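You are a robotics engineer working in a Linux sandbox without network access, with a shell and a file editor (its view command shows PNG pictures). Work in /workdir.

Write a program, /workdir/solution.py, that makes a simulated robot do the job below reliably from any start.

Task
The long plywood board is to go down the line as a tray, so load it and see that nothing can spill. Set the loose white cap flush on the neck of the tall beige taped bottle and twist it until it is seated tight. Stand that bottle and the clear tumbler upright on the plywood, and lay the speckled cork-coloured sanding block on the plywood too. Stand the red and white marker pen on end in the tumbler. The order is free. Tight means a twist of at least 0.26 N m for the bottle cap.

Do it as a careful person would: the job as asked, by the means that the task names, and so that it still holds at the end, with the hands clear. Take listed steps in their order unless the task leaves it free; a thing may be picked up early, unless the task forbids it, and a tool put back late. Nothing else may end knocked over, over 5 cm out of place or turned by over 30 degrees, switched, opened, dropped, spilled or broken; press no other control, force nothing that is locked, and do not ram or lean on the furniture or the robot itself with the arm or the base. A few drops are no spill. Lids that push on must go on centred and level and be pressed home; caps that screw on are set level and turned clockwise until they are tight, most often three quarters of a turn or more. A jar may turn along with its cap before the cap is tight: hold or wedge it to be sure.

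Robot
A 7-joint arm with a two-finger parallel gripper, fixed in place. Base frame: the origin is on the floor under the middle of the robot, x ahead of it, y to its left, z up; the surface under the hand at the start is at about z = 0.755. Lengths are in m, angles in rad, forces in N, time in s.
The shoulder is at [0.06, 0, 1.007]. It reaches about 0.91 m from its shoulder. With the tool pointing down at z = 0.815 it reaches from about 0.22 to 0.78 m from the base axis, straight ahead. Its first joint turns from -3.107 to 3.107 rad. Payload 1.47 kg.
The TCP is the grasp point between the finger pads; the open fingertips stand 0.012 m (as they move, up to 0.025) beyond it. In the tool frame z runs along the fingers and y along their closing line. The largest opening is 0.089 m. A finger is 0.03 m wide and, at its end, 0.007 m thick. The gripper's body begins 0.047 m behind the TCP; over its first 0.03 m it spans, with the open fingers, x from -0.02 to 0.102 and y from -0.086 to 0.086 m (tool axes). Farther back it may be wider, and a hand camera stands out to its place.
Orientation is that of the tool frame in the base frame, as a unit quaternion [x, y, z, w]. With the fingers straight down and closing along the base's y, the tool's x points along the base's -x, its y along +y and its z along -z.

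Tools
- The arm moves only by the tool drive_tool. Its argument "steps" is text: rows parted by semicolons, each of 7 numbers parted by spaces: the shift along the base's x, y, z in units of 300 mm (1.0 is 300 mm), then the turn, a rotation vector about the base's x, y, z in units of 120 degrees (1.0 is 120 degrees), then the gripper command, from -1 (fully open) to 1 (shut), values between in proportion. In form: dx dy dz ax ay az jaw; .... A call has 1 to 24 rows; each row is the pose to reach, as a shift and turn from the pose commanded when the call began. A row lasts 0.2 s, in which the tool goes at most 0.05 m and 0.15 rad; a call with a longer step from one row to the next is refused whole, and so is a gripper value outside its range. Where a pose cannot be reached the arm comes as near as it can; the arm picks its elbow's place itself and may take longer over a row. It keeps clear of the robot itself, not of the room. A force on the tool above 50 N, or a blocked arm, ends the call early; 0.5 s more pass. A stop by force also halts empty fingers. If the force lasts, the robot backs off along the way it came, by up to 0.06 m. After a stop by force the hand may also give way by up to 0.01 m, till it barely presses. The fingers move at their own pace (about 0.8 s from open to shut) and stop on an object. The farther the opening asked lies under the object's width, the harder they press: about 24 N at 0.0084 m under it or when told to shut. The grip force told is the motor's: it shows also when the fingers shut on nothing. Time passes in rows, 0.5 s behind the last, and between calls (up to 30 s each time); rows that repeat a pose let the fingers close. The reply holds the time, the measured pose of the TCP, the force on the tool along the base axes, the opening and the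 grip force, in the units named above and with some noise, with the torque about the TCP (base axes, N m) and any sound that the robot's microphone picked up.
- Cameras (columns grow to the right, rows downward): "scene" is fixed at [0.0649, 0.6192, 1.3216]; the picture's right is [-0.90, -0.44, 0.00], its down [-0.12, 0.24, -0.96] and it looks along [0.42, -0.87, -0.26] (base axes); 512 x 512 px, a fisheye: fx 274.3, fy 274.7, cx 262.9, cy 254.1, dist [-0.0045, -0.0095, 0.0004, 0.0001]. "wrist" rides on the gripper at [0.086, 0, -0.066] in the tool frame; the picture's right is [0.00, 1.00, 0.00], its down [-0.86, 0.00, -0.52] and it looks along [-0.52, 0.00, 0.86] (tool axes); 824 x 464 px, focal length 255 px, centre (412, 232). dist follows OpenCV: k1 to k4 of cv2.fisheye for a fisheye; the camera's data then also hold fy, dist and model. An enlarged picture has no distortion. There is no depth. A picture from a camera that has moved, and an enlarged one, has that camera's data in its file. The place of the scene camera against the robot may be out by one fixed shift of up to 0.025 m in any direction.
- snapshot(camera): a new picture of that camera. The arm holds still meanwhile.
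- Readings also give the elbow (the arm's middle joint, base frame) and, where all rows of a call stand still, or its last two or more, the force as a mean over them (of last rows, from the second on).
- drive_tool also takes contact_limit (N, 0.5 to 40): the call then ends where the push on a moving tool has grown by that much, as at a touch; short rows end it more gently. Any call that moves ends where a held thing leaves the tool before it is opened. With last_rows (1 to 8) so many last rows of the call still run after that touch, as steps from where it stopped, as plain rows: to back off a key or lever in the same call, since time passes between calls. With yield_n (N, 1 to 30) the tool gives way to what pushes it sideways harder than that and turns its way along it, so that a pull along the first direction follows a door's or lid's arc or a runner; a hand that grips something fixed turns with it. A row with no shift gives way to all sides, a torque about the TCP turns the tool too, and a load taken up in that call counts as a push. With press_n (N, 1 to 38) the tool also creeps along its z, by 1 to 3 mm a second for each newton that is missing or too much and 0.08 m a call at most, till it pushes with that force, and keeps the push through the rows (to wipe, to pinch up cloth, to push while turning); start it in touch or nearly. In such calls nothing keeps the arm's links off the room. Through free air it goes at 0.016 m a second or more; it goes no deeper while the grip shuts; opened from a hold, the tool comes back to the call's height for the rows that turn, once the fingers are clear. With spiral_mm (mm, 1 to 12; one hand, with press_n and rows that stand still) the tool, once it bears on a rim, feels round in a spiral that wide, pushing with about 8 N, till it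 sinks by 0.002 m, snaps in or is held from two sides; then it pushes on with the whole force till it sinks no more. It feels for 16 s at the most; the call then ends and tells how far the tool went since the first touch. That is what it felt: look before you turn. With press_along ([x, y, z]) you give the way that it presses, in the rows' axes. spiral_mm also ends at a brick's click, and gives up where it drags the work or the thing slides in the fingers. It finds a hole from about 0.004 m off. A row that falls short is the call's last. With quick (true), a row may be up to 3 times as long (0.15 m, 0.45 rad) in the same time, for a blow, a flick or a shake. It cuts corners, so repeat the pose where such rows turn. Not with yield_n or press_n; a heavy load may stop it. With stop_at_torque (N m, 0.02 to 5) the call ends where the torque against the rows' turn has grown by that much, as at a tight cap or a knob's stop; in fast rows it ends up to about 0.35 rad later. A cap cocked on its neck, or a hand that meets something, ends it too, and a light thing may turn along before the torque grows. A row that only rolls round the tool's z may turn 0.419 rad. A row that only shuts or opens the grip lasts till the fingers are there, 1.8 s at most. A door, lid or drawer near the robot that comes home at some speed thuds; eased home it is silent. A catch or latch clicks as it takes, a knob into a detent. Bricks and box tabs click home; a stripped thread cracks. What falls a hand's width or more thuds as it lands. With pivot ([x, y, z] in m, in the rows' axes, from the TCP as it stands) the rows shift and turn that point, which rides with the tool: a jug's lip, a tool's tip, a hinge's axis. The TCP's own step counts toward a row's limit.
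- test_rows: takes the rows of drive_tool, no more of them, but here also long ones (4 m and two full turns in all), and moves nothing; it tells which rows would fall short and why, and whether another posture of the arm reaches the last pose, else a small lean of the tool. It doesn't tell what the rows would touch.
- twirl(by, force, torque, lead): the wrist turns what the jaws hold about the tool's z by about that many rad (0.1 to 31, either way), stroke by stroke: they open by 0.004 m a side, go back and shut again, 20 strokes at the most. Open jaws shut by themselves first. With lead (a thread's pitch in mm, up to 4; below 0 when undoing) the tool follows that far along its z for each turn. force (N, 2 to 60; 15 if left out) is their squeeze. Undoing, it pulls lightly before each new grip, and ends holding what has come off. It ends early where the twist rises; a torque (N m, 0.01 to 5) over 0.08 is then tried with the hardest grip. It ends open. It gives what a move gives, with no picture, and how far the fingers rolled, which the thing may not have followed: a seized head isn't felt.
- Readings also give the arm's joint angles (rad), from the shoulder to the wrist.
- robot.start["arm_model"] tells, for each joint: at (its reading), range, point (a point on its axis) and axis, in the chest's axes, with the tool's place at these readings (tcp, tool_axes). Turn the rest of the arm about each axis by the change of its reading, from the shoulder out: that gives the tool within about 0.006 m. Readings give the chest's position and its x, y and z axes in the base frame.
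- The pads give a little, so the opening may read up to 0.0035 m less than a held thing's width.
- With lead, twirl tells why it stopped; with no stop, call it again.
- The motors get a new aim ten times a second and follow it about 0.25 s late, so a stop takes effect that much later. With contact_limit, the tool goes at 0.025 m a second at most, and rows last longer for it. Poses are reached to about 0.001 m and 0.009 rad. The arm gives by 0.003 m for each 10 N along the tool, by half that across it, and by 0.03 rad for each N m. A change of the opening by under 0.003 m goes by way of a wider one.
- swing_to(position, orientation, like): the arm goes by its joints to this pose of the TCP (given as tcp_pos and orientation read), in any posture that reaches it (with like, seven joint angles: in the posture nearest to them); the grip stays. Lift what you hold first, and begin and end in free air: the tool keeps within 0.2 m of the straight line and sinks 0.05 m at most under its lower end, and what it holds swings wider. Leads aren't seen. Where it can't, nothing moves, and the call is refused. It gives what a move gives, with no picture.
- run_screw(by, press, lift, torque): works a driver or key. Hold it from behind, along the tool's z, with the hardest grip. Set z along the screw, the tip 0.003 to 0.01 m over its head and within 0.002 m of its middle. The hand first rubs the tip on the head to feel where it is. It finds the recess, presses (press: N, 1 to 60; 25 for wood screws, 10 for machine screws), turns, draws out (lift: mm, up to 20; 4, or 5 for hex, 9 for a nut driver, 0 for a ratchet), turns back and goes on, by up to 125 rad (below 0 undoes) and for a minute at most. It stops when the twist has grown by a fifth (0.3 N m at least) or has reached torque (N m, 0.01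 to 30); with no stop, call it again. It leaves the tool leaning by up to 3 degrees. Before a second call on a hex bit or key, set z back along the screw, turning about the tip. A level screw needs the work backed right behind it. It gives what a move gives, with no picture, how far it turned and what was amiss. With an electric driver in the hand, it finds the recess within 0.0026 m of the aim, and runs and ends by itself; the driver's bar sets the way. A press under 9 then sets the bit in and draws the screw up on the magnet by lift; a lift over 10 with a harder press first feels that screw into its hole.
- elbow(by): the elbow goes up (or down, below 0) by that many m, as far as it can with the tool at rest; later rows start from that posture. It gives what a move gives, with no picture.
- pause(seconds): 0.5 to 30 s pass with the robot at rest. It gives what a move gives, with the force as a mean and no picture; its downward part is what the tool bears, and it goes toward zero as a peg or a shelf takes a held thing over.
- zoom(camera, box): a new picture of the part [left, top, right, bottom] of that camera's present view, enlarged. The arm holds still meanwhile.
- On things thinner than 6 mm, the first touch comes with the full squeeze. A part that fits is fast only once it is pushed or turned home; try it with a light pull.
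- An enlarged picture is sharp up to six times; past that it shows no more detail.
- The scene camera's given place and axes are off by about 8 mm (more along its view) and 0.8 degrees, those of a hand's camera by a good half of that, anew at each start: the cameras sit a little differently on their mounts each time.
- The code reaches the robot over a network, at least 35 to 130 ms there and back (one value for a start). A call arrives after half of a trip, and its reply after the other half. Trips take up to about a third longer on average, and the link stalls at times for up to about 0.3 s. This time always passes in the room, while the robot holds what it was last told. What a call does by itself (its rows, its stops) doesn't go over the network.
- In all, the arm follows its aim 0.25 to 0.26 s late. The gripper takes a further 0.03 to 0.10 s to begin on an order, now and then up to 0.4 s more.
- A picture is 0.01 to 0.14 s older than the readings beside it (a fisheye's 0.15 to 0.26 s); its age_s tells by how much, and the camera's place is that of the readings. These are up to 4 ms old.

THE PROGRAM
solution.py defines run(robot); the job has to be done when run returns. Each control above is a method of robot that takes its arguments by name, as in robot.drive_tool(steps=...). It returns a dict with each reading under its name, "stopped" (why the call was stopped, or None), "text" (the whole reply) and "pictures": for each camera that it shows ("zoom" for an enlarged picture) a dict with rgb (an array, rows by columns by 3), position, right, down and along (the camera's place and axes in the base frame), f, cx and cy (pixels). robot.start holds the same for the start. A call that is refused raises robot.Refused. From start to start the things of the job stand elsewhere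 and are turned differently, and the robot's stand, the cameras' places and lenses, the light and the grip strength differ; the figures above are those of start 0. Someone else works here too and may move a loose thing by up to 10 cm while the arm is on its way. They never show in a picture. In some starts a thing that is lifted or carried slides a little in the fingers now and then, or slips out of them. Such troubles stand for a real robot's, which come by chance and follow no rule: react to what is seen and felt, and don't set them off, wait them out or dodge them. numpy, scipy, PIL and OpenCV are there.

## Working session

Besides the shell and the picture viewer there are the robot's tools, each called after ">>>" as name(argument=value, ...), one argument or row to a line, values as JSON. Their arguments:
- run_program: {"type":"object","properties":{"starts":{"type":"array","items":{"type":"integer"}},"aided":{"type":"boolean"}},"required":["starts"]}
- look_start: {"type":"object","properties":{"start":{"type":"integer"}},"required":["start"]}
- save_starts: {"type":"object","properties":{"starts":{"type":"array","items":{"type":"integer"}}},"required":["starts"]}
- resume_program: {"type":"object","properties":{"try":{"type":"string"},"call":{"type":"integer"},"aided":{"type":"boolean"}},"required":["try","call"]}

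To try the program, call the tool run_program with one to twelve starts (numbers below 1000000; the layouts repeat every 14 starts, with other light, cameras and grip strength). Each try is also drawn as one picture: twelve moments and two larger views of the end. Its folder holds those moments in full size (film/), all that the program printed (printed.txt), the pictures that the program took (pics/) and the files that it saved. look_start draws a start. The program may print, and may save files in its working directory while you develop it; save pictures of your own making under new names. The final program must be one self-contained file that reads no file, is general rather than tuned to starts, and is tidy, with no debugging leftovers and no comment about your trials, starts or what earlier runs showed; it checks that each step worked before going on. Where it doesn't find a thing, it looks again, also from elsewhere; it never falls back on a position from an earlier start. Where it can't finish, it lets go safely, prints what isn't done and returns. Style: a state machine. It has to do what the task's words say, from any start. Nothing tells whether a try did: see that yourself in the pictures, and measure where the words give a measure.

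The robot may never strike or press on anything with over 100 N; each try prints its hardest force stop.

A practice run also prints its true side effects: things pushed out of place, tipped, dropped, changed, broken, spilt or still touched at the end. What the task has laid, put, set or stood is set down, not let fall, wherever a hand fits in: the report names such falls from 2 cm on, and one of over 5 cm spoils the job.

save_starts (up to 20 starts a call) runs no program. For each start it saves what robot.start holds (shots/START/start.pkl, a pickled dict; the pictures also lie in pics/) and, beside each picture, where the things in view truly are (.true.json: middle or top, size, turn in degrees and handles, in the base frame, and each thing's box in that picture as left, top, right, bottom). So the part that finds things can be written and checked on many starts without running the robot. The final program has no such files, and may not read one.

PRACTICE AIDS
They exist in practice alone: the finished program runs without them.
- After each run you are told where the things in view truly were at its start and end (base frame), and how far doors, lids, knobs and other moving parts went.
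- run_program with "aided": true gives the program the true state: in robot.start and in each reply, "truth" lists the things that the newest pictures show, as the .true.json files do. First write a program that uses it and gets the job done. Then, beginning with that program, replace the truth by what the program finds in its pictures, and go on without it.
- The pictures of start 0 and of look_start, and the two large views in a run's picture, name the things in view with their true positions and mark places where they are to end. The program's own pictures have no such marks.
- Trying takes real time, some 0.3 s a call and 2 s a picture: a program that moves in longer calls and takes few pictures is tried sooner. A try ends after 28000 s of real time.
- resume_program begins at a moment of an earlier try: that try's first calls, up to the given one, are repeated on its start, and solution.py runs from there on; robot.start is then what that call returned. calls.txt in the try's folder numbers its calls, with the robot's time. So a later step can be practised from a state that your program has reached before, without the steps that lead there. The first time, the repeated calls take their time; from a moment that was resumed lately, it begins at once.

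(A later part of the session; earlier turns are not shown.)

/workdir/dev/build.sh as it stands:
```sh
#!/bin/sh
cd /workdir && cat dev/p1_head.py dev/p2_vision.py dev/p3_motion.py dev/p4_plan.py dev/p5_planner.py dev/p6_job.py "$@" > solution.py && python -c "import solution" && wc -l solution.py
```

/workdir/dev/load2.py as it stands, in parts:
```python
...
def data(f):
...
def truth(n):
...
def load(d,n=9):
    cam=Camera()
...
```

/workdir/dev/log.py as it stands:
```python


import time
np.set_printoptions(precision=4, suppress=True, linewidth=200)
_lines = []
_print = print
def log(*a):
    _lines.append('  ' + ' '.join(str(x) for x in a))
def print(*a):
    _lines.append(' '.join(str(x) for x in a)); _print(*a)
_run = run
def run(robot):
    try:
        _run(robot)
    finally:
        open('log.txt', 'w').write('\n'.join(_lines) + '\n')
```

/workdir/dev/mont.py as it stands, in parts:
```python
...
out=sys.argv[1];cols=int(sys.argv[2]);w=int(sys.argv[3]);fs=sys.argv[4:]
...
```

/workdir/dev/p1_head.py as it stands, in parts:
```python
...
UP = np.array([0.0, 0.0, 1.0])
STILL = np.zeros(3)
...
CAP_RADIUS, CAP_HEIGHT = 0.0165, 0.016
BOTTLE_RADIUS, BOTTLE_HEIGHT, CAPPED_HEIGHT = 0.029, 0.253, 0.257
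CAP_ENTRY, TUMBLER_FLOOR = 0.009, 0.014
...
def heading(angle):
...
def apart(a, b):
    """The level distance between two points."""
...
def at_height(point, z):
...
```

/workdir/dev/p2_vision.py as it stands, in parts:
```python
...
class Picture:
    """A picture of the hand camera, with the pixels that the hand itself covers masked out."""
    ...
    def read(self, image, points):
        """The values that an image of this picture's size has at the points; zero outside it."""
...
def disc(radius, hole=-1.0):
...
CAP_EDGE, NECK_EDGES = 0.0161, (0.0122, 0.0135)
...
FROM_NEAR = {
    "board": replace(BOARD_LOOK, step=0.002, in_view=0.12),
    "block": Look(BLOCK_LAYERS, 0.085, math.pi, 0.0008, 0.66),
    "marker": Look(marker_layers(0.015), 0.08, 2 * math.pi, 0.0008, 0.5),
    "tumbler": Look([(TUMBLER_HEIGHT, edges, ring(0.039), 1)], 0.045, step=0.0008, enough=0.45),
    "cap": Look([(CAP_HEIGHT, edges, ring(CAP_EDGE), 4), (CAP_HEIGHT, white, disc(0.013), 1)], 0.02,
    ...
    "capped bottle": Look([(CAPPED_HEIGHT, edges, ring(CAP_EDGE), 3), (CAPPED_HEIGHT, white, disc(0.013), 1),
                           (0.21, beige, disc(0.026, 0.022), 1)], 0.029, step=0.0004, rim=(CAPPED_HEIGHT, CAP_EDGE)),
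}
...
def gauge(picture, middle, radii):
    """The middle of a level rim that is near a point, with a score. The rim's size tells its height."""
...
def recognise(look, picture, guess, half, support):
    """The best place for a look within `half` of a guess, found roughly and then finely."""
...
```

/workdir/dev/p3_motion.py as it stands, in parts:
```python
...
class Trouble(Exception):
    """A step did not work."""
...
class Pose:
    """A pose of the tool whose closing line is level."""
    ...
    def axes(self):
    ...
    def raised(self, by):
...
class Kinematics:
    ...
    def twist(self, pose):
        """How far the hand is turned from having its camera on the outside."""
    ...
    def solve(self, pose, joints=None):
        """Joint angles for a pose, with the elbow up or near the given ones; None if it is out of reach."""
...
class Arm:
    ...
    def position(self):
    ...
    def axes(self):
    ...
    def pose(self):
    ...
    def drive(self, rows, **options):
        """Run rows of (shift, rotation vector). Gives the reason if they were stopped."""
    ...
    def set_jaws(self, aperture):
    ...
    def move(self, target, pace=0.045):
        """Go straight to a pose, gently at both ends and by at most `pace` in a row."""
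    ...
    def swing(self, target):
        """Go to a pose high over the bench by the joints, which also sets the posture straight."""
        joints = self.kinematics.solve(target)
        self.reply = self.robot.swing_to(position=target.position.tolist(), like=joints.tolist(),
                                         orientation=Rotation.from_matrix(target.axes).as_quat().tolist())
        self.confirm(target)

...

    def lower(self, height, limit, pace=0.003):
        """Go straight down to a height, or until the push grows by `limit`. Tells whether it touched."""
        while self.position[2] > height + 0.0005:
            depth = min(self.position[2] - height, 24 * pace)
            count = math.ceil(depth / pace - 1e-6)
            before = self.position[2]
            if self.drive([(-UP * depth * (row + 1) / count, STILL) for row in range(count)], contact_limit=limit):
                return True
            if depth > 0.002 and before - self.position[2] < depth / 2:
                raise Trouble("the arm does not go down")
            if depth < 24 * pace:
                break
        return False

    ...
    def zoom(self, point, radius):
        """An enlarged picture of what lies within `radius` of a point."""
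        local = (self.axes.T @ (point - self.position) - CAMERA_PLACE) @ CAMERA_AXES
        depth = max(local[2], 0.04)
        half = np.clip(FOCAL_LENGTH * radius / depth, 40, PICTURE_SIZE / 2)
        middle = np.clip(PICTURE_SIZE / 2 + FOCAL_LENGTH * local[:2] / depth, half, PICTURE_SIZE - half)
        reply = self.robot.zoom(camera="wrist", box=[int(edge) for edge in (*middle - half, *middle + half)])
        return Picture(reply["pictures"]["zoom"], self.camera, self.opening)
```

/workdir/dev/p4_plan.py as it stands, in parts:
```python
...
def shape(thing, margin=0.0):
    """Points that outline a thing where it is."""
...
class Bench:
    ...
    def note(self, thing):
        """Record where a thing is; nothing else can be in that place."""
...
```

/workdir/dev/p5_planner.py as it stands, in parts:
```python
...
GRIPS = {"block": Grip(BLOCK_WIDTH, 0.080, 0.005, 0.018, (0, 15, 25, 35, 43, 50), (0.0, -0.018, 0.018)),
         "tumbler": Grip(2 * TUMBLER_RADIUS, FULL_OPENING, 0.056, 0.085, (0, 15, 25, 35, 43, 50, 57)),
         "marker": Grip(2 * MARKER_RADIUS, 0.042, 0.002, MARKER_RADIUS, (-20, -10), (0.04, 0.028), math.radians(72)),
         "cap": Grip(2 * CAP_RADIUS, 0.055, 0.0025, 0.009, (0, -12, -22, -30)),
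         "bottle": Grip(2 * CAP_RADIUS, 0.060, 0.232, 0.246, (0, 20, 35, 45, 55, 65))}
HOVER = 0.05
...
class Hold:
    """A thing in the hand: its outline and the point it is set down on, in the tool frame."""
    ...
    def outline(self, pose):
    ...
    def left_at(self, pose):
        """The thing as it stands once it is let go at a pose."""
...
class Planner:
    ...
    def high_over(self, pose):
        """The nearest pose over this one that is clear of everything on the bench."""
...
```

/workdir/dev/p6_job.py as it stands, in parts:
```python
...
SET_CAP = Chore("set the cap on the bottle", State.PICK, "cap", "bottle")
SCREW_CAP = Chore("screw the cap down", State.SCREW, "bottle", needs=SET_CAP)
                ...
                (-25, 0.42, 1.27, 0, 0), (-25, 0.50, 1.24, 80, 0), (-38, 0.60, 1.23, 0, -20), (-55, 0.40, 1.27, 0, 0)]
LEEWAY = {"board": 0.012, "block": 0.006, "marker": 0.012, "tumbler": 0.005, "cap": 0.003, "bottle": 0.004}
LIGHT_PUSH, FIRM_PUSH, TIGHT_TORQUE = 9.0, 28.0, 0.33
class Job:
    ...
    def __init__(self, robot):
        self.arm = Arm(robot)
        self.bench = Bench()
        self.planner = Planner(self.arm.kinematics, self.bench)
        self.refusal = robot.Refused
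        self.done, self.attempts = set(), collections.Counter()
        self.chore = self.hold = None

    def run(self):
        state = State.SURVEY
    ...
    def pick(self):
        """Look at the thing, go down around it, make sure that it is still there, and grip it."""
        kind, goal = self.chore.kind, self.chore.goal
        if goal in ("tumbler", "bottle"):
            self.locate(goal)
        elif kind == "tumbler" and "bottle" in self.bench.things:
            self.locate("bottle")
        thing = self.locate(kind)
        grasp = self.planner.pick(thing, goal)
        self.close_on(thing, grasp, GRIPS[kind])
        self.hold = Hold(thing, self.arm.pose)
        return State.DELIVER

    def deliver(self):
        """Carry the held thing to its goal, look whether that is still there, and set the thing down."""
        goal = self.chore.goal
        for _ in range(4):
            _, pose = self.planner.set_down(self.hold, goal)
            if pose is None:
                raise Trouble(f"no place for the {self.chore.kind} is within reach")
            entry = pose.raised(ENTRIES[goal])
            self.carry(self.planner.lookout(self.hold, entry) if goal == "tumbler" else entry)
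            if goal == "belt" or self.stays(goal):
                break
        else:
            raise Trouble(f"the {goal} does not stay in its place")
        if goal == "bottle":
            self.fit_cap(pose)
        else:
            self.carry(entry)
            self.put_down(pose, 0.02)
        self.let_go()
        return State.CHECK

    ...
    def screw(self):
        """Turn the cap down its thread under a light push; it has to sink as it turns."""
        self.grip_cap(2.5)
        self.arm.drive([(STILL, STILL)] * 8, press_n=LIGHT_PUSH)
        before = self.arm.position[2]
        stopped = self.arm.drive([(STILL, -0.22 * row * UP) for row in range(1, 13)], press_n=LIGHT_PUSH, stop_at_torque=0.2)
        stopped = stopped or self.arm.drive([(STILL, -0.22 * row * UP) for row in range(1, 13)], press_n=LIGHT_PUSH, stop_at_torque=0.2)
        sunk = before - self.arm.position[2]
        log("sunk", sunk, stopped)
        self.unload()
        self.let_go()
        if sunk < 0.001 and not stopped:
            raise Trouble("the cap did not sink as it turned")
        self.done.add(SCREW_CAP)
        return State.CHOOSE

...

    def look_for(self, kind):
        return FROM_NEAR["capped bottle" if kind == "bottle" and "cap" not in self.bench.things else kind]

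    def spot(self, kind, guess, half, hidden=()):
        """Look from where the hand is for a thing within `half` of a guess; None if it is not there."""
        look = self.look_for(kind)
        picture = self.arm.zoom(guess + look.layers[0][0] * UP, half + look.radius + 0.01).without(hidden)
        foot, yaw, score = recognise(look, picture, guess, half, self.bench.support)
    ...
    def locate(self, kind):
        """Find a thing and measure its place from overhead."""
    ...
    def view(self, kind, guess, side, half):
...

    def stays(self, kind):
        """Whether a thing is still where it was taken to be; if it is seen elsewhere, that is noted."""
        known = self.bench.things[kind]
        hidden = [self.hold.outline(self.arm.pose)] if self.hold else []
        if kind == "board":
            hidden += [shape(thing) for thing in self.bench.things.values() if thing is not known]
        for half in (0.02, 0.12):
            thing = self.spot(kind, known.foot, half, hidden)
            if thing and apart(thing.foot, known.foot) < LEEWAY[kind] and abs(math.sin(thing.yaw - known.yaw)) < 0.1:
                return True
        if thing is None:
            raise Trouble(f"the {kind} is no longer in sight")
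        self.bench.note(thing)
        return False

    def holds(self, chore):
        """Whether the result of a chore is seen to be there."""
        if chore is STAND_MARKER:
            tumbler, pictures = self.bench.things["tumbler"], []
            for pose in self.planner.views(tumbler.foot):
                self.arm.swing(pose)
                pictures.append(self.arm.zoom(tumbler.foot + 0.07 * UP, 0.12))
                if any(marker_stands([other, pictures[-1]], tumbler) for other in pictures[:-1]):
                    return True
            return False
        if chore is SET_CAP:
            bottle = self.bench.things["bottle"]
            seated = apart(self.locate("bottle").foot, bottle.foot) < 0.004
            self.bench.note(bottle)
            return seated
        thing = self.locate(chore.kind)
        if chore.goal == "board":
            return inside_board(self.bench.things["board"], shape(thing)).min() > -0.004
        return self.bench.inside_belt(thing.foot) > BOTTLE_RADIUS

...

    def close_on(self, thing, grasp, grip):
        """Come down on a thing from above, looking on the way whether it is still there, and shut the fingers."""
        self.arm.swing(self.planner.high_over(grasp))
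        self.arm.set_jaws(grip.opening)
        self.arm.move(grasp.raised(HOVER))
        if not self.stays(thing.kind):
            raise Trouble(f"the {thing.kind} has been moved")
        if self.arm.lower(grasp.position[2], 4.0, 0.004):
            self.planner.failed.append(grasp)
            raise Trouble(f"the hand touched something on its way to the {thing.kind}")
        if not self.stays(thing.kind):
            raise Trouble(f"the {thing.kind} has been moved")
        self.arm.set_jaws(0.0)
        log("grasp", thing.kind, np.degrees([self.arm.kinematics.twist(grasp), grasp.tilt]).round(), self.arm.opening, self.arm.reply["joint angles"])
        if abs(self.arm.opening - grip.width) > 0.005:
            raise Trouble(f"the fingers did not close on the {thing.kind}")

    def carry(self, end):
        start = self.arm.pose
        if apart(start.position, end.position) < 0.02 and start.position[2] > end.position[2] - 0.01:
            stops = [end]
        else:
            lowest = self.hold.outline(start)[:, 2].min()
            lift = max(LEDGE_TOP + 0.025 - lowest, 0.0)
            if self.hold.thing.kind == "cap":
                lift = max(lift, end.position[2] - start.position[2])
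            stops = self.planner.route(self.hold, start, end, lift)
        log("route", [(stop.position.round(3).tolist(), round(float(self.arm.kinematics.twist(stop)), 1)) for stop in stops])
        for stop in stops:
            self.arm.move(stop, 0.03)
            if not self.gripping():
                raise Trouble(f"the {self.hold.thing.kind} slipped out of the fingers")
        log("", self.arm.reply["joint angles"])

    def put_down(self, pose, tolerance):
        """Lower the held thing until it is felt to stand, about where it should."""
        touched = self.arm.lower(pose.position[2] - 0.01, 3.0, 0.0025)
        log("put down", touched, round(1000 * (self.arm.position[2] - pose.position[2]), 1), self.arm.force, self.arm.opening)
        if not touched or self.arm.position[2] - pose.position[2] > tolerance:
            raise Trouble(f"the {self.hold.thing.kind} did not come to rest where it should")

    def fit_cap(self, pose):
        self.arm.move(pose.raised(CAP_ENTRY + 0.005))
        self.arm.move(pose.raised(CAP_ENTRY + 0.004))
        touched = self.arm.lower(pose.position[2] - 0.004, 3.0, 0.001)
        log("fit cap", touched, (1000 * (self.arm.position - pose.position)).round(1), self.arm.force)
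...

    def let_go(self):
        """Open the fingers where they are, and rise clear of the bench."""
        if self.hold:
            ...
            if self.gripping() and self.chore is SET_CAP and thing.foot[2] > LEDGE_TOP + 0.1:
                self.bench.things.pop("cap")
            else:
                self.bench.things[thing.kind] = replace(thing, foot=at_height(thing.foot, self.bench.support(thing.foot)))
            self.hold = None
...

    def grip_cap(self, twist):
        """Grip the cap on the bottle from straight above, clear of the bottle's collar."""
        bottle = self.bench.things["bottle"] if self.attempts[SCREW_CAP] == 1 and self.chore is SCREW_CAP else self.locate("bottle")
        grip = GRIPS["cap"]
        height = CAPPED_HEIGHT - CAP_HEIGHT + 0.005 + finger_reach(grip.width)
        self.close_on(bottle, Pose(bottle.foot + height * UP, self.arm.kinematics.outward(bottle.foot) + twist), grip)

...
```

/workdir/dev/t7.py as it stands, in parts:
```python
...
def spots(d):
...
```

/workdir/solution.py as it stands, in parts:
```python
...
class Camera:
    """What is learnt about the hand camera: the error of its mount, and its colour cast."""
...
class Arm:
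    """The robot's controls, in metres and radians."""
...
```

```bash
cd /workdir && python - <<'E'
s=open('dev/p3_motion.py').read()
a=s.index('    def lower(self'); b=s.index('        local = (self.axes.T @ (point')
s=s[:a]+'''    def lower(self, end, limit, pace=0.003):
        """Go down to a point close to straight below, or until the push grows by `limit`. Tells whether it touched."""
        while True:
            start = self.position
            aside, depth = at_height(end - start, 0.0), min(start[2] - end[2], 24 * pace)
            count = max(math.ceil(depth / pace - 1e-6), 2)
            rows = [(aside * min(row / 2, 1) - UP * depth * row / count, STILL) for row in range(1, count + 1)]
            if self.drive(rows, contact_limit=limit):
                return True
            if depth > 0.004 and start[2] - self.position[2] < depth / 2:
                raise Trouble("the arm does not go down")
            if depth < 24 * pace:
                return False

    def settle(self):
        self.reply = self.robot.pause(seconds=0.5)

    def snapshot(self):
        self.settle()
        return Picture(self.robot.snapshot(camera="wrist")["pictures"]["wrist"], self.camera, self.opening)

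    def zoom(self, point, radius):
        """An enlarged picture of what lies within `radius` of a point."""
        self.settle()
'''+s[b:]
s=s.replace('''        joints = self.kinematics.solve(target)
        self.reply''','''        joints = self.kinematics.solve(target)
        if joints is None:
            raise Trouble("a pose is out of reach")
        self.reply''')
open('dev/p3_motion.py','w').write(s)

s=open('dev/p6_job.py').read()
def sub(a,b,n=1):
    global s
    assert s.count(a)>=1,a
    s=s.replace(a,b)
sub('''        self.chore = self.hold = None
''','''        self.chore = self.hold = None
        self.capped = False
''')
sub('''        if goal in ("tumbler", "bottle"):
            self.locate(goal)
        elif kind == "tumbler" and "bottle" in self.bench.things:
            self.locate("bottle")
        thing = self.locate(kind)
        grasp = self.planner.pick(thing, goal)
        self.close_on(thing, grasp, GRIPS[kind])
        self.hold = Hold(thing, self.arm.pose)
''','''        if goal != "belt":
            self.locate(goal)
        if kind == "tumbler" and "bottle" in self.bench.things:
            self.locate("bottle")
        self.close_on(kind, self.planner.pick(self.locate(kind), goal), GRIPS[kind])
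        self.hold = Hold(self.bench.things[kind], self.arm.pose)
''')
sub('''            self.fit_cap(pose)
''','''            self.fit_cap()
''')
sub('''    def look_for(self, kind):
        return FROM_NEAR["capped bottle" if kind == "bottle" and "cap" not in self.bench.things else kind]

    def spot(self, kind, guess, half, hidden=()):
        """Look from where the hand is for a thing within `half` of a guess; None if it is not there."""
        look = self.look_for(kind)
''','''    def spot(self, kind, guess, half):
        """Look from where the hand is for a thing within `half` of a guess; None if it is not there."""
        look = FROM_NEAR["capped bottle" if kind == "bottle" and self.capped else kind]
        hidden = [self.hold.outline(self.arm.pose)] if self.hold else []
        if kind == "board":
            hidden += [shape(thing) for thing in self.bench.things.values() if thing.kind != "board"]
''')
a=s.index('    def stays(self'); b=s.index('    def holds(self')
s=s[:a]+'''    def stays(self, kind):
        """Note where a thing is seen now, and tell whether that is still about where it was taken to be."""
        known = self.bench.things[kind]
        for half in (0.02, 0.12):
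            thing = self.spot(kind, known.foot, half)
            if thing and apart(thing.foot, known.foot) < LEEWAY[kind] and abs(math.sin(thing.yaw - known.yaw)) < 0.1:
                self.bench.note(thing)
                return True
        if thing is None:
            raise Trouble(f"the {kind} is no longer in sight")
        self.bench.note(thing)
        return False

'''+s[b:]
sub('''        if chore is SET_CAP:
            bottle = self.bench.things["bottle"]
            seated = apart(self.locate("bottle").foot, bottle.foot) < 0.004
            self.bench.note(bottle)
            return seated
        thing = self.locate(chore.kind)
        if chore.goal == "board":
''','''        if chore is SET_CAP:
            self.capped = self.view("bottle", self.bench.things["bottle"].foot, 0, 0.12) is not None
            return self.capped
        thing = self.locate(chore.kind)
        if chore.goal == "board":
            self.stays("board")
''')
a=s.index('    def close_on(self'); b=s.index('    def carry(self')
s=s[:a]+'''    def close_on(self, kind, grasp, grip):
        """Come down on a thing from above, looking on the way whether it is still there, and shut the fingers."""
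        self.arm.swing(self.planner.high_over(grasp))
        self.arm.set_jaws(grip.opening)
        self.arm.move(grasp.raised(HOVER))
        expected = self.bench.things[kind].foot
        if not self.stays(kind):
            raise Trouble(f"the {kind} has been moved")
        if self.arm.lower(grasp.position + self.bench.things[kind].foot - expected, 4.0, 0.004):
            self.planner.failed.append(grasp)
            raise Trouble(f"the hand touched something on its way to the {kind}")
        if kind != "marker" and not self.stays(kind):
            raise Trouble(f"the {kind} has been moved")
        self.arm.set_jaws(0.0)
        log("grasp", kind, np.degrees([self.arm.kinematics.twist(grasp), grasp.tilt]).round(), self.arm.opening, self.arm.reply["joint angles"])
        if abs(self.arm.opening - grip.width) > 0.005:
            raise Trouble(f"the fingers did not close on the {kind}")

'''+s[b:]
sub('self.arm.lower(pose.position[2] - 0.01, 3.0, 0.0025)','self.arm.lower(pose.position - 0.01 * UP, 3.0, 0.0025)')
a=s.index('    def fit_cap(self'); b=s.index('    def let_go(self')
s=s[:a]+'''    def fit_cap(self):
        """See how the cap sits in the fingers, and lower it onto the neck, feeling round if it meets the rim."""
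        expected = self.hold.left_at(self.arm.pose).foot + CAP_HEIGHT * UP
        top, quality = gauge(self.arm.zoom(expected, 0.03), expected, [CAP_EDGE])
        log("cap in hand", (1000 * (top - expected) @ self.arm.axes).round(1), round(quality, 2))
        if quality < 0.4:
            raise Trouble("the cap has shifted in the fingers")
        seat = self.arm.position - top + self.bench.things["bottle"].foot + (BOTTLE_HEIGHT - CAP_ENTRY + CAP_HEIGHT) * UP
        self.arm.lower(seat + (CAP_ENTRY + 0.008) * UP, 3.0)
        for offset in [STILL] + [0.0018 * heading(self.arm.pose.azimuth + math.radians(way))
                                 for way in (0, 180, 60, 240, 120, 300)]:
            self.arm.lower(seat + offset + (CAP_ENTRY + 0.003) * UP, 3.0)
            log("over neck", (1000 * (self.arm.position - seat)).round(1))
            touched = self.arm.lower(seat + offset - 0.005 * UP, 3.0, 0.001)
            log("fit cap", touched, (1000 * (self.arm.position - seat)).round(1), self.arm.force)
            if touched and self.arm.position[2] - seat[2] < 0.004:
                return
            self.arm.move(replace(self.arm.pose, position=at_height(self.arm.position, seat[2] + CAP_ENTRY + 0.006)))
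        raise Trouble("the cap did not go onto the neck")

'''+s[b:]
sub('''                self.bench.things.pop("cap")
''','''                self.bench.things.pop("cap")
                self.capped = True
''')
sub('''        bottle = self.bench.things["bottle"] if self.attempts[SCREW_CAP] == 1 and self.chore is SCREW_CAP else self.locate("bottle")
        grip = GRIPS["cap"]
''','''        bottle, grip = self.locate("bottle"), GRIPS["cap"]
''')
sub('self.close_on(bottle, Pose(','self.close_on("bottle", Pose(')
sub('''        stopped = self.arm.drive([(STILL, -0.22 * row * UP) for row in range(1, 13)], press_n=LIGHT_PUSH, stop_at_torque=0.2)
        stopped = stopped or self.arm.drive([(STILL, -0.22 * row * UP) for row in range(1, 13)], press_n=LIGHT_PUSH, stop_at_torque=0.2)
''','''        rows = [(STILL, -0.22 * row * UP) for row in range(1, 25)]
        stopped = self.arm.drive(rows, press_n=LIGHT_PUSH, stop_at_torque=0.2)
''')
sub('"tumbler": 0.005, "cap": 0.003, "bottle": 0.004}','"tumbler": 0.006, "cap": 0.005, "bottle": 0.005}')
open('dev/p6_job.py','w').write(s)
E
dev/build.sh dev/log.py
cat > dev/t9.py <<'E'
exec(open('dev/t7.py').read().split("if __name__")[0])
for d in ('runs/015_start30','runs/015_start32','runs/015_start29'):
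    cam,ps,T=load(d); n=0
    for kind,foot,score,f in spots(d):
        if kind=='bottle' and n<2:
            p=Picture(data(f),cam,.0888); n+=1
            print(foot,recognise(FROM_NEAR['capped bottle'],p,foot,.12,lambda f:.755))
E
python dev/t9.py
```

```text
1434 solution.py
[0.5468 0.2763 0.755 ] (array([0.5504, 0.2827, 0.755 ]), np.float64(0.0), np.float64(0.49007219479652714))
[0.5468 0.2778 0.755 ] (array([0.5506, 0.2828, 0.755 ]), np.float64(0.0), np.float64(0.49191947375347683))
[0.5272 0.1077 0.755 ] (array([0.5332, 0.1075, 0.755 ]), np.float64(0.0), np.float64(0.48369861909602563))
[0.526  0.1078 0.755 ] (array([0.5322, 0.1063, 0.755 ]), np.float64(0.0), np.float64(0.48145655368908075))
[0.5253 0.0298 0.755 ] (array([0.5308, 0.0294, 0.755 ]), np.float64(0.0), np.float64(0.47752103365786025))
[0.5247 0.0306 0.755 ] (array([0.531 , 0.0317, 0.755 ]), np.float64(0.0), np.float64(0.49370906287342564))
```

```bash
cd /workdir && python - <<'E'
s=open('dev/p2_vision.py').read()
s=s.replace('''(0.21, beige, disc(0.026, 0.022), 1)], 0.029, step=0.0004, rim=(CAPPED_HEIGHT, CAP_EDGE)),''','''(0.21, beige, disc(0.026, 0.022), 1)], 0.029, step=0.0004, enough=0.58,
                          rim=(CAPPED_HEIGHT, CAP_EDGE)),''')
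open('dev/p2_vision.py','w').write(s)
E
dev/build.sh dev/log.py
cat > dev/ev.sh <<'E'
#!/bin/sh
# short view of the logs of a run
for d in /workdir/runs/$1_start*; do echo "== $d"; grep -E "^[A-Z]|in hand|fit cap|put down|sunk|twist|press|  marker|attempts" $d/log.txt | cut -c1-${2:-110} | sed -e 's/stopped in row/row/; s/: the torque grew.*one//' ; done
E
chmod +x dev/ev.sh
```

```text
1435 solution.py
```

>>> run_program(
  starts=[30,31,32,33],
)

```text
start 30: the program ran to its end; ended at 599 s after 332 calls; force stops 0; side effects: none; picture: runs/017_start30/film.png
truly, at the start (base frame, m): taped bottle middle [0.549, 0.277, 0.881], turned -88.0 degrees; sanding block middle [0.255, 0.558, 0.77], turned 139.0 degrees; long plywood offcut middle [0.578, 0.619, 0.75], turned -117.0 degrees; tumbler middle [0.371, 0.283, 0.801], turned -141.0 degrees; marker pen middle [0.153, 0.653, 0.764], turned 147.0 degrees; shoe hammer middle [0.133, 0.497, 0.767], turned 139.0 degrees; ink pad middle [0.337, 0.406, 0.763], turned 135.0 degrees
truly, at the end (base frame, m): taped bottle middle [0.606, 0.341, 0.873], turned 158.0 degrees; sanding block middle [0.476, 0.668, 0.768], turned 58.0 degrees; long plywood offcut middle [0.578, 0.619, 0.75], turned -117.0 degrees; tumbler middle [0.576, 0.62, 0.799], turned -87.0 degrees; marker pen middle [0.586, 0.626, 0.825], turned 42.0 degrees; bottle cap middle [0.606, 0.341, 0.996], turned 170.0 degrees; ink pad middle [0.337, 0.406, 0.763], turned 135.0 degrees; pliers handle middle [0.719, 0.08, 0.76], turned to 0.0 degrees (shut 0.0, open 30.0); lasting pliers middle [0.741, 0.086, 0.76], turned -162.0 degrees
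truly, parts that move: pliers handle turns from 0 (shut) to 30 (open) degrees: 0 at the start, 0 to 0 on the way, 0 at the end
DELIVER: a move was stopped: stopped in row 14: the held thing left the tool; the commanded pose is now the measured one
DELIVER: the cap has shifted in the fingers
TIGHTEN: the arm fell short of its aim
RECOVER: the arm fell short of its aim
Not done: twist the cap tight.
Not done: stand the bottle on the board.

start 31: the program ran to its end; ended at 958 s after 567 calls; force stops 0; side effects: none; picture: runs/017_start31/film.png
truly, at the start (base frame, m): taped bottle middle [0.374, -0.358, 0.881], turned 32.0 degrees; sanding block middle [0.48, 0.138, 0.77], turned 89.0 degrees; long plywood offcut middle [0.832, 0.008, 0.75], turned -165.0 degrees; tumbler middle [0.427, -0.158, 0.801], turned -47.0 degrees; marker pen middle [0.47, 0.311, 0.764], turned 102.0 degrees
truly, at the end (base frame, m): taped bottle middle [0.862, -0.099, 0.879], turned -84.0 degrees; sanding block middle [0.803, 0.114, 0.768], turned 20.0 degrees; long plywood offcut middle [0.832, 0.008, 0.75], turned -165.0 degrees; tumbler middle [0.834, 0.009, 0.799], turned 31.0 degrees; marker pen middle [0.845, 0.01, 0.825], turned 3.0 degrees; bottle cap middle [0.862, -0.099, 1.002], turned 17.0 degrees
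truly, parts that move: pliers handle turns from 0 (shut) to 30 (open) degrees: 0 at the start, 0 to 0 on the way, 0 at the end
PICK: the block has been moved
PICK: the hand touched something on its way to the block
PICK: the hand touched something on its way to the block
DELIVER: a move was stopped: stopped in row 22: the held thing left the tool; the commanded pose is now the measured one
DELIVER: the cap did not go onto the neck
DELIVER: the cap did not go onto the neck
TIGHTEN: the cap did not come tight

start 32: the program ran to its end; ended at 700 s after 358 calls; force stops 0; side effects: none; picture: runs/017_start32/film.png
truly, at the start (base frame, m): taped bottle middle [0.526, 0.106, 0.881], turned -14.0 degrees; sanding block middle [0.201, 0.443, 0.77], turned 143.0 degrees; long plywood offcut middle [0.351, 0.547, 0.75], turned -139.0 degrees; tumbler middle [0.388, 0.203, 0.801], turned -126.0 degrees; marker pen middle [0.098, 0.566, 0.764], turned 147.0 degrees; bottle cap middle [0.445, 0.121, 0.763], turned 135.0 degrees
truly, at the end (base frame, m): taped bottle middle [0.526, 0.106, 0.881], turned -14.0 degrees; sanding block middle [0.421, 0.461, 0.768], turned 40.0 degrees; long plywood offcut middle [0.351, 0.547, 0.75], turned -139.0 degrees; tumbler middle [0.349, 0.55, 0.799], turned -95.0 degrees; marker pen middle [0.362, 0.568, 0.831], turned 57.0 degrees; shoe hammer middle [0.078, 0.41, 0.767], turned 139.0 degrees; rubber stamp middle [0.006, 0.63, 0.794], turned 140.0 degrees; ink pad middle [0.282, 0.319, 0.763], turned 135.0 degrees
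truly, parts that move: pliers handle turns from 0 (shut) to 30 (open) degrees: 0 at the start, 0 to 0 on the way, 0 at the end
DELIVER: the cap has shifted in the fingers
DELIVER: the cap did not go onto the neck
DELIVER: the cap has shifted in the fingers
DELIVER: the cap has shifted in the fingers
DELIVER: the cap has shifted in the fingers
DELIVER: the cap has shifted in the fingers
Not done: set the cap on the bottle.
Not done: screw the cap down.
Not done: stand the bottle on the belt.
Not done: twist the cap tight.
Not done: stand the bottle on the board.

start 33: the program ran to its end; ended at 96 s after 81 calls; force stops 0; side effects: none; picture: runs/017_start33/film.png
truly, at the start (base frame, m): taped bottle middle [0.274, -0.277, 0.881], turned -68.0 degrees; sanding block middle [0.355, 0.21, 0.77], turned 98.0 degrees; long plywood offcut middle [0.754, -0.039, 0.75], turned -171.0 degrees; tumbler middle [0.359, -0.073, 0.801], turned -167.0 degrees; marker pen middle [0.37, 0.37, 0.764], turned 102.0 degrees
truly, at the end (base frame, m): taped bottle middle [0.274, -0.277, 0.881], turned -68.0 degrees; sanding block middle [0.355, 0.21, 0.77], turned 98.0 degrees; long plywood offcut middle [0.754, -0.039, 0.75], turned -171.0 degrees; tumbler middle [0.359, -0.073, 0.801], turned -167.0 degrees; marker pen middle [0.37, 0.37, 0.764], turned 102.0 degrees; pliers handle middle [0.365, -0.501, 0.76], turned to 0.0 degrees (shut 0.0, open 30.0); lasting pliers middle [0.385, -0.513, 0.76], turned 153.0 degrees; bottle cap middle [0.3, -0.19, 0.763], turned 90.0 degrees
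truly, parts that move: pliers handle turns from 0 (shut) to 30 (open) degrees: 0 at the start, 0 to 0 on the way, 0 at the end
SURVEY: it found no way there; nothing moved
SURVEY: it found no way there; nothing moved
SURVEY: it found no way there; nothing moved
Not done: lay the block on the board.
Not done: stand the tumbler on the board.
Not done: stand the marker in the tumbler.
Not done: set the cap on the bottle.
Not done: screw the cap down.
Not done: stand the bottle on the belt.
Not done: twist the cap tight.
Not done: stand the bottle on the board.
```

```bash
cd /workdir; dev/ev.sh 017 | grep -v "^Not done" | awk '/fit cap/{n++; if(n>14) next} {print}' | head -120; tail -5 runs/017_start33/calls.txt
```

```text
== /workdir/runs/017_start30
  put down True 7.8 [-0.6  0.9  1.1] 0.0621
  put down True 0.1 [ 0.3  0.2 -2.5] 0.0792
DELIVER: a move was stopped: row 14: the held thing left the tool; the commanded pose is now the me
  put down True -1.8 [-0.9  0.7 -0.3] 0.0197
  marker 675 974
  cap in hand [-10.6  -0.5   8.2] 0.17
DELIVER: the cap has shifted in the fingers
  put down True -2.9 [ 0.4 -0.1 -0.1] 0.0324
  cap in hand [-1.4  1.8  1.1] 0.68
  fit cap True [ 0.1 -0.5  8.3] [-0.4 -0.3  1.3]
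  fit cap True [ 0.3 -1.1  8.2] [ 0.1 -0.3  0.8]
  fit cap True [-1.2  1.8 -1.4] [ 0.2  0.6 -1.2]
  sunk 0.0026999999999999247 None
  put down True 0.5 [ 0.7  0.2 -4.5] 0.032
  press 8 [ 2.93  0.59 27.94] [-0.0188 -0.0066] [ 0.8  0.3 -0.6]
  twist None [0.02, 0.0, 0.15]
  press 8 [-0.83 -1.53 28.4 ] [0.0046 0.0122] [-0.8 -1.1 -0.1]
  twist None [0.14, 0.07, 0.2]
  press 8 [-2.28  1.11 28.92] [ 0.0139 -0.0067] [ 0.2  0.2 -0.3]
  twist None [0.05, -0.12, 0.17]
  press 8 [-0.06  2.95 28.08] [-0.0004 -0.0217] [-0.7  0.3 -0.3]
  twist None [-0.21, -0.24, 0.1]
  press 8 [ 2.41  0.35 27.91] [-0.0162 -0.007 ] [ 0.8  0.3 -0.2]
  twist row 3 [0.0
TIGHTEN: the arm fell short of its aim
RECOVER: the arm fell short of its aim
  attempts [1, 1, 2, 2, 1, 1, 1, 0] cpu 111
== /workdir/runs/017_start31
PICK: the block has been moved
PICK: the hand touched something on its way to the block
PICK: the hand touched something on its way to the block
  put down True 7.0 [ 0.1 -0.3  1.1] 0.0619
  put down True 0.6 [ 0.2  0.  -1.6] 0.0785
DELIVER: a move was stopped: row 22: the held thing left the tool; the commanded pose is now the me
  put down True -1.5 [-0.3 -0.7  0.8] 0.0177
  marker 568 892
  cap in hand [ 0.2 -0.4 -0.4] 0.74
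  fit cap True [0.6 0.5 9.3] [ 0.7 -0.9  0.3]
  fit cap True [ 1.5 -1.4  9.2] [ 0.8 -0.3  1.1]
  fit cap True [-1.4  1.4  9.3] [-0.7  0.6  0.4]
  fit cap True [1.8 0.2 8.8] [ 0.6 -0.5  0.5]
  fit cap True [-1.4  0.   9.3] [-0.1  0.6 -0.7]
  fit cap True [0.3 0.7 9.1] [-0.6  0.1  0.7]
  fit cap True [-1.2 -1.3  9.4] [-0.1  0.2  0. ]
DELIVER: the cap did not go onto the neck
  put down True -2.8 [-0.7  0.8  0.2] 0.0319
  cap in hand [ 2.9 -2.1 -2.1] 0.5
  fit cap True [ 0.  -0.5 10.9] [-0.2  0.5  0.6]
  fit cap True [ 0.8 -1.5 10.8] [0.7 0.7 0.7]
  fit cap True [-0.5  1.7 10.8] [-0.5  0.  -0.2]
  fit cap True [ 1.9 -0.1 10.8] [-0.2  0.7 -0.2]
DELIVER: the cap did not go onto the neck
  put down True 0.2 [-0.2  0.9 -0.6] 0.0325
  cap in hand [ 0.4 -1.6 -1. ] 0.53
  sunk 0.0029000000000001247 None
  put down True -0.1 [ 0.1  0.1 -4.8] 0.0325
  press 5 [-0.66 -0.48 28.17] [0.0036 0.0009] [-0.1 -0.1 -0.8]
  twist None [-0.07, 0.1, 0.12]
  press 8 [-1.32 -2.15 27.95] [0.0055 0.0137] [-1.1 -0.5 -0.8]
  twist None [-0.06, 0.09, 0.12]
  press 8 [-1.57  1.1  25.92] [ 0.0086 -0.0148] [-1.   0.6 -1.1]
  twist None [-0.17, 0.1, 0.19]
  press 8 [ 1.91  0.   28.29] [-0.0201 -0.0077] [ 0.5  0.4 -4. ]
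  twist None [-0.19, 0.07, 0.17]
  press 8 [-0.58 -2.6  24.99] [0.002  0.0158] [-0.6 -0.9 -9.3]
  twist None [-0.5, 0.1, 0.24]
  press 8 [ 0.63 -1.47 28.12] [-0.0163 -0.0025] [ 0.5 -0.1 -0.4]
  twist None [-0.52, 0.38, 0.23]
  press 8 [ 0.62 -3.55 28.3 ] [-0.0178  0.01  ] [ 0.4 -1.3 -0.2]
  twist None [-0.53, 0.61, 0.18]
  press 8 [-2.95 -4.13 28.46] [0.005  0.0203] [-0.7 -2.1 -0.6]
  twist None [-0.33, 0.71, 0.12]
TIGHTEN: the cap did not come tight
  press 8 [ 0.88 -1.58 27.19] [-0.0091  0.0097] [-0.1 -0.4 -1.3]
  twist row 4 [0.0
  put down True 0.0 [-0.1  0.4 -3.1] 0.032
  marker 564 895
  attempts [4, 1, 2, 3, 1, 1, 2, 1] cpu 167
== /workdir/runs/017_start32
  put down True 1.7 [-0.8 -0.5  0.9] 0.0622
  put down True -0.1 [ 0.1 -0.3 -2.6] 0.078
  put down True -0.7 [-0.3  0.8  1.8] 0.0199
  marker 558 435
  cap in hand [-6.1 -1.9  7.4] 0.26
DELIVER: the cap has shifted in the fingers
  put down True 2.8 [-0.1  0.   1.2] 0.0325
  cap in hand [-2.8 -1.5  2.7] 0.44
DELIVER: the cap did not go onto the neck
  put down True 0.1 [-0.3  0.1 -0.1] 0.0326
  cap in hand [ 2.6 -0.6 -2.7] 0.33
DELIVER: the cap has shifted in the fingers
  put down True -0.1 [-0.1 -0.1  0.5] 0.0324
  cap in hand [-2.2 -1.4  1.8] 0.38
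DELIVER: the cap has shifted in the fingers
  put down True 0.1 [-0.5  0.3  0.2] 0.0323
  cap in hand [-2.2 -0.5  2.4] 0.35
DELIVER: the cap has shifted in the fingers
  put down True -0.8 [0.6 0.9 0.1] 0.0325
  cap in hand [-6.  -0.6  4.6] 0.16
DELIVER: the cap has shifted in the fingers
  put down True -1.8 [-1.2  0.4  0.7] 0.0325
  marker 564 381
  attempts [1, 1, 1, 6, 0, 0, 0, 0] cpu 121
== /workdir/runs/017_start33
SURVEY: it found no way there; nothing moved
SURVEY: it found no way there; nothing moved
SURVEY: it found no way there; nothing moved
  attempts [0, 0, 0, 0, 0, 0, 0, 0] cpu 5
74 91.9 s swing_to
75 92.9 s pause
76 93.0 s snapshot
77 94.2 s drive_tool
78 95.4 s drive_tool
```

```bash
cd /workdir && cat > dev/zs.py <<'E'
"""zs.py rundir pattern -> zoom picture files whose log line matches"""
import sys,glob,re
def zooms(d):
    files=sorted(glob.glob(d+'/pics/*_zoom.png')); out=[]; i=0; pend=0
    for l in open(d+'/log.txt'):
        if l.startswith('  spot') or l.startswith('  cap in hand') or l.startswith('  zoom'): out.append((l.strip(),files[i])); i+=1
        elif l.startswith('  marker '): out.append((l.strip(),files[i])); out.append((l.strip(),files[i+1])); i+=2
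    if i!=len(files): print('count off',i,len(files),file=sys.stderr)
    return out
if __name__=='__main__':
    for l,f in zooms(sys.argv[1]):
        if re.search(sys.argv[2],l): print(f if len(sys.argv)==3 else f+' '+l)
E
python dev/mont.py /tmp/a.png 4 420 $(python dev/zs.py runs/017_start30 "in hand") $(python dev/zs.py runs/017_start31 "in hand") $(python dev/zs.py runs/017_start32 "in hand"); grep -n "gauge\|spot cap\|spot bottle\|in hand\|grasp cap\|over neck" runs/017_start31/log.txt | sed -n 2,16p
```

```text
59:  spot bottle [ 0.3748 -0.3585  0.755 ] yaw 0 score 0.83 off 0.9
60:  spot cap [ 0.401  -0.2489  0.755 ] yaw 0 score 0.94 off 0.3
61:  gauge [-0.  0.  0.] 0.95
62:  spot cap [ 0.4013 -0.2482  0.755 ] yaw 0 score 0.95 off 0.7
63:  gauge [-0.1 -0.1 -0. ] 0.85
64:  spot cap [ 0.4012 -0.2483  0.755 ] yaw 0 score 0.81 off 0.1
65:  grasp cap [80.  0.] 0.0324 [-0.572, 0.187, -0.056, 2.421, 0.019, 0.536, -1.414]
68:  gauge [ 0.2 -0.   0.1] 0.91
69:  spot bottle [ 0.3753 -0.3577  0.755 ] yaw 0 score 0.83 off 1.0
70:  cap in hand [ 0.2 -0.4 -0.4] 0.74
71:  over neck [-0.6 -0.7 11.9]
73:  over neck [ 1.  -1.8 11.9]
75:  over neck [-0.7  0.8 12.1]
77:  over neck [ 1.8  0.3 12.4]
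79:  over neck [-2.6 -0.8 13. ]
```

View /tmp/a.png

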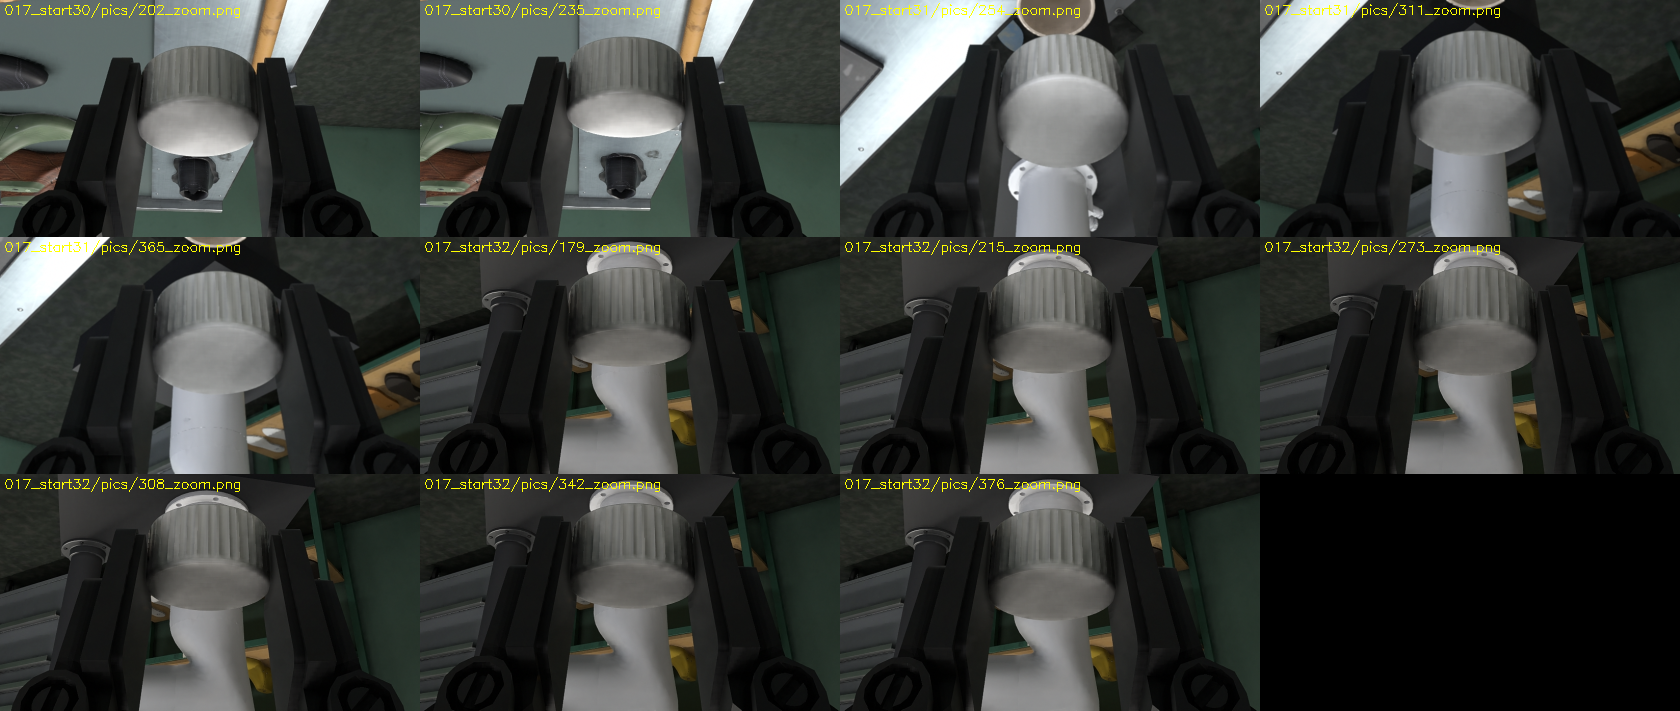

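```bash
cd /workdir && cp solution.py /tmp/sol_a.py && sed -n 248,258p runs/017_start31/calls.txt && cat > dev/e21.py <<'E'

def run(robot):
    class K: pass
    arm = Arm.__new__(Arm); arm.robot = robot; arm.reply = robot.start; arm.aperture = 0.0; arm.camera = Camera()
    arm.settle()
    def truth():
        r = robot.zoom(camera="wrist", box=[200, 0, 624, 464])
        T = r["truth"]
        T = T if isinstance(T, dict) else {t["name"]: t for t in T}
        return T
    T = truth()
    print(T["bottle cap"], T["taped bottle"])
    cap = np.array(T["bottle cap"]["middle"]); bot = np.array(T["taped bottle"]["middle"])
    print("tcp", arm.position, "axes", arm.axes[:, 2])
    seat = arm.position - cap + at_height(bot, .755 + .253 - .009 + .008)
    def up(z):
        d = seat[2] + z - arm.position[2]
        arm.drive([(d / 2 * UP, STILL), (d * UP, STILL)])
    arm.lower(seat + .017 * UP, 3)
    for ox, oy in [(0, 0), (1, 0), (2, 0), (3, 0), (-1, 0), (-2, 0), (-3, 0), (0, 1), (0, 2), (0, 3), (0, -1), (0, -2), (0, -3)]:
        o = np.array([ox, oy, 0]) / 1000
        arm.lower(seat + o + .014 * UP, 3); arm.lower(seat + o + .011 * UP, 3)
        p0 = (1000 * (arm.position - seat)).round(1)
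        t = arm.lower(seat + o - .005 * UP, 3.0, .001)
        T = truth()
        print(ox, oy, p0, t, (1000 * (arm.position - seat)).round(1), arm.force, 'true', (1000 * (np.array(T["bottle cap"]["middle"]) - T["taped bottle"]["middle"])).round(1), (1000*(np.array(T["taped bottle"]["middle"])-bot)).round(1))
        up(.017)
E
dev/build.sh dev/log.py dev/e21.py
```

```text
248 472.9 s drive_tool
249 475.7 s drive_tool
250 477.3 s drive_tool
251 479.8 s swing_to
252 480.8 s pause
253 480.9 s zoom
254 482.1 s swing_to
255 483.2 s pause
256 483.2 s zoom
257 486.0 s swing_to
258 487.5 s drive_tool
1462 solution.py
```

>>> resume_program(
  try="017_start31",
  call=253,
  aided=true,
)

```text
start 31: the program crashed; ended at 477 s after 2 calls; force stops 0; side effects: none; picture: runs/018_start31/film.png
truly, at the start (base frame, m): taped bottle middle [0.374, -0.358, 0.881], turned 32.0 degrees; sanding block middle [0.48, 0.138, 0.77], turned 89.0 degrees; long plywood offcut middle [0.832, 0.008, 0.75], turned -165.0 degrees; tumbler middle [0.427, -0.158, 0.801], turned -47.0 degrees; marker pen middle [0.47, 0.311, 0.764], turned 102.0 degrees
truly, at the end (base frame, m): taped bottle middle [0.368, -0.355, 0.881], turned 33.0 degrees; sanding block middle [0.801, 0.113, 0.768], turned 20.0 degrees; long plywood offcut middle [0.832, 0.008, 0.75], turned -165.0 degrees; tumbler middle [0.834, 0.009, 0.799], turned 31.0 degrees; marker pen middle [0.846, 0.009, 0.824], turned 6.0 degrees; bottle cap middle [0.399, -0.251, 0.763], turned 94.0 degrees; pliers handle middle [0.465, -0.501, 0.76], turned to 0.0 degrees (shut 0.0, open 30.0); lasting pliers middle [0.485, -0.513, 0.76], turned 153.0 degrees
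truly, parts that move: pliers handle turns from 0 (shut) to 30 (open) degrees: 0 at the start, 0 to 0 on the way, 0 at the end
{'name': 'bottle cap', 'centre': [0.399, -0.251, 0.763], 'size': [0.033, 0.033, 0.016], 'yaw': 94.0, 'tilt': 0, 'foot_top_z': [0.755, 0.771]} {'name': 'taped bottle', 'centre': [0.368, -0.355, 0.881], 'size': [0.058, 0.058, 0.253], 'yaw': 33.0, 'tilt': 0, 'foot_top_z': [0.755, 1.008]}
Traceback (most recent call last):
  File "solution.py", line 1448, in run
    cap = np.array(T["bottle cap"]["middle"]); bot = np.array(T["taped bottle"]["middle"])
                   ~~~~~~~~~~~~~~~^^^^^^^^^^
KeyError: 'middle'
```

```bash
cd /workdir && awk '{a[NR]=$4} NR>4 && a[NR]=="zoom" && a[NR-2]=="zoom" {print}' runs/017_start31/calls.txt | tr '\n' ';'; sed -i 's/\["middle"\]/["centre"]/g' dev/e21.py; dev/build.sh dev/log.py dev/e21.py
```

```text
40 85.3 s zoom;107 215.8 s zoom;141 268.4 s zoom;219 424.8 s zoom;272 513.6 s zoom;324 598.1 s zoom;546 932.3 s zoom;551 939.0 s zoom;556 944.9 s zoom;567 958.0 s zoom;1462 solution.py
```

>>> resume_program(
  try="017_start31",
  call=219,
  aided=true,
)

```text
start 31: the program ran to its end; ended at 492 s after 68 calls; force stops 0; side effects: bottle/cap is still touched; picture: runs/019_start31/film.png
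truly, at the start (base frame, m): taped bottle middle [0.374, -0.358, 0.881], turned 32.0 degrees; sanding block middle [0.48, 0.138, 0.77], turned 89.0 degrees; long plywood offcut middle [0.832, 0.008, 0.75], turned -165.0 degrees; tumbler middle [0.427, -0.158, 0.801], turned -47.0 degrees; marker pen middle [0.47, 0.311, 0.764], turned 102.0 degrees
truly, at the end (base frame, m): taped bottle middle [0.373, -0.361, 0.881], turned 33.0 degrees; sanding block middle [0.801, 0.113, 0.768], turned 20.0 degrees; long plywood offcut middle [0.832, 0.008, 0.75], turned -165.0 degrees; tumbler middle [0.834, 0.009, 0.799], turned 31.0 degrees; marker pen middle [0.846, 0.009, 0.824], turned 6.0 degrees; bottle cap middle [0.373, -0.361, 1.024], turned 1.0 degrees; pliers handle middle [0.465, -0.501, 0.76], turned to 0.0 degrees (shut 0.0, open 30.0); lasting pliers middle [0.485, -0.513, 0.76], turned 153.0 degrees; white tie string middle [0.371, -0.721, 0.806]; right black lace loop middle [0.416, -0.732, 0.814]
truly, parts that move: pliers handle turns from 0 (shut) to 30 (open) degrees: 0 at the start, 0 to 0 on the way, 0 at the end
{'name': 'bottle cap', 'centre': [0.373, -0.358, 1.052], 'size': [0.033, 0.033, 0.016], 'yaw': -2.0, 'tilt': 0, 'foot_top_z': [1.044, 1.06]} {'name': 'taped bottle', 'centre': [0.374, -0.358, 0.881], 'size': [0.058, 0.058, 0.253], 'yaw': 32.0, 'tilt': 0, 'foot_top_z': [0.755, 1.008]}
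tcp [ 0.3746 -0.3598  1.0714] axes [-0.0018  0.0008 -1.    ]
0 0 [-0.3  1.  11. ] True [ 0.4 -0.8  9.3] [-0.5 -0.3  0.7] true [  1.  -1. 135.] [0. 0. 0.]
1 0 [ 1.5  1.  11. ] True [ 0.1  0.1 -0.2] [-0.1 -0.2 -0.6] true [  1.   0. 125.] [0. 0. 1.]
2 0 [ 1.9  1.  11.7] True [ 2.4 -1.1  9.2] [-1.   0.6 -0.7] true [  3.  -2. 135.] [0. 0. 0.]
3 0 [ 2.7 -0.4 10.8] True [3.3 0.6 9.2] [ 0.5 -0.1  0.8] true [  4.   0. 135.] [0. 0. 0.]
-1 0 [ 0.1  0.1 11.3] True [-2.4  1.  -0.3] [ 0.1 -1.3  0.4] true [  0.   1. 125.] [-2.  0.  1.]
-2 0 [-2.8 -0.1 11.7] True [-1.2 -0.5 -0.2] [-0.5 -0.4  0. ] true [  0.   0. 125.] [-1. -1.  1.]
-3 0 [-1.6  0.2 10.4] True [-3.7 -1.1  9.5] [0.4 0.  0.7] true [ -3.   0. 134.] [ 0. -2.  1.]
0 1 [-1.   1.  10.5] True [0.7 1.2 9.2] [0.  0.3 0.9] true [  1.   3. 135.] [ 0. -2.  0.]
0 2 [-0.3  2.  11.7] True [0.5 1.4 9.2] [-0.7 -0.9  0.5] true [  1.   3. 135.] [ 0. -2.  0.]
0 3 [-0.2  2.5 11.1] True [0.2 3.5 9.4] [-0.2  0.4  0.6] true [  1.   5. 135.] [ 0. -2.  0.]
0 -1 [-0.2  0.3 11. ] True [-0.3 -0.9 -0.4] [-0.3  0.3  1.2] true [  0.   0. 125.] [ 0. -2.  1.]
0 -2 [-0.5 -2.6 11.2] True [-0.1 -1.   9. ] [0.6 0.  0.7] true [  1.   2. 135.] [-1. -3.  0.]
0 -3 [ 1.8 -2.4 10.5] True [-0.8 -3.5  9. ] [0.7 0.8 1. ] true [  1.  -1. 135.] [-1. -3.  0.]
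```

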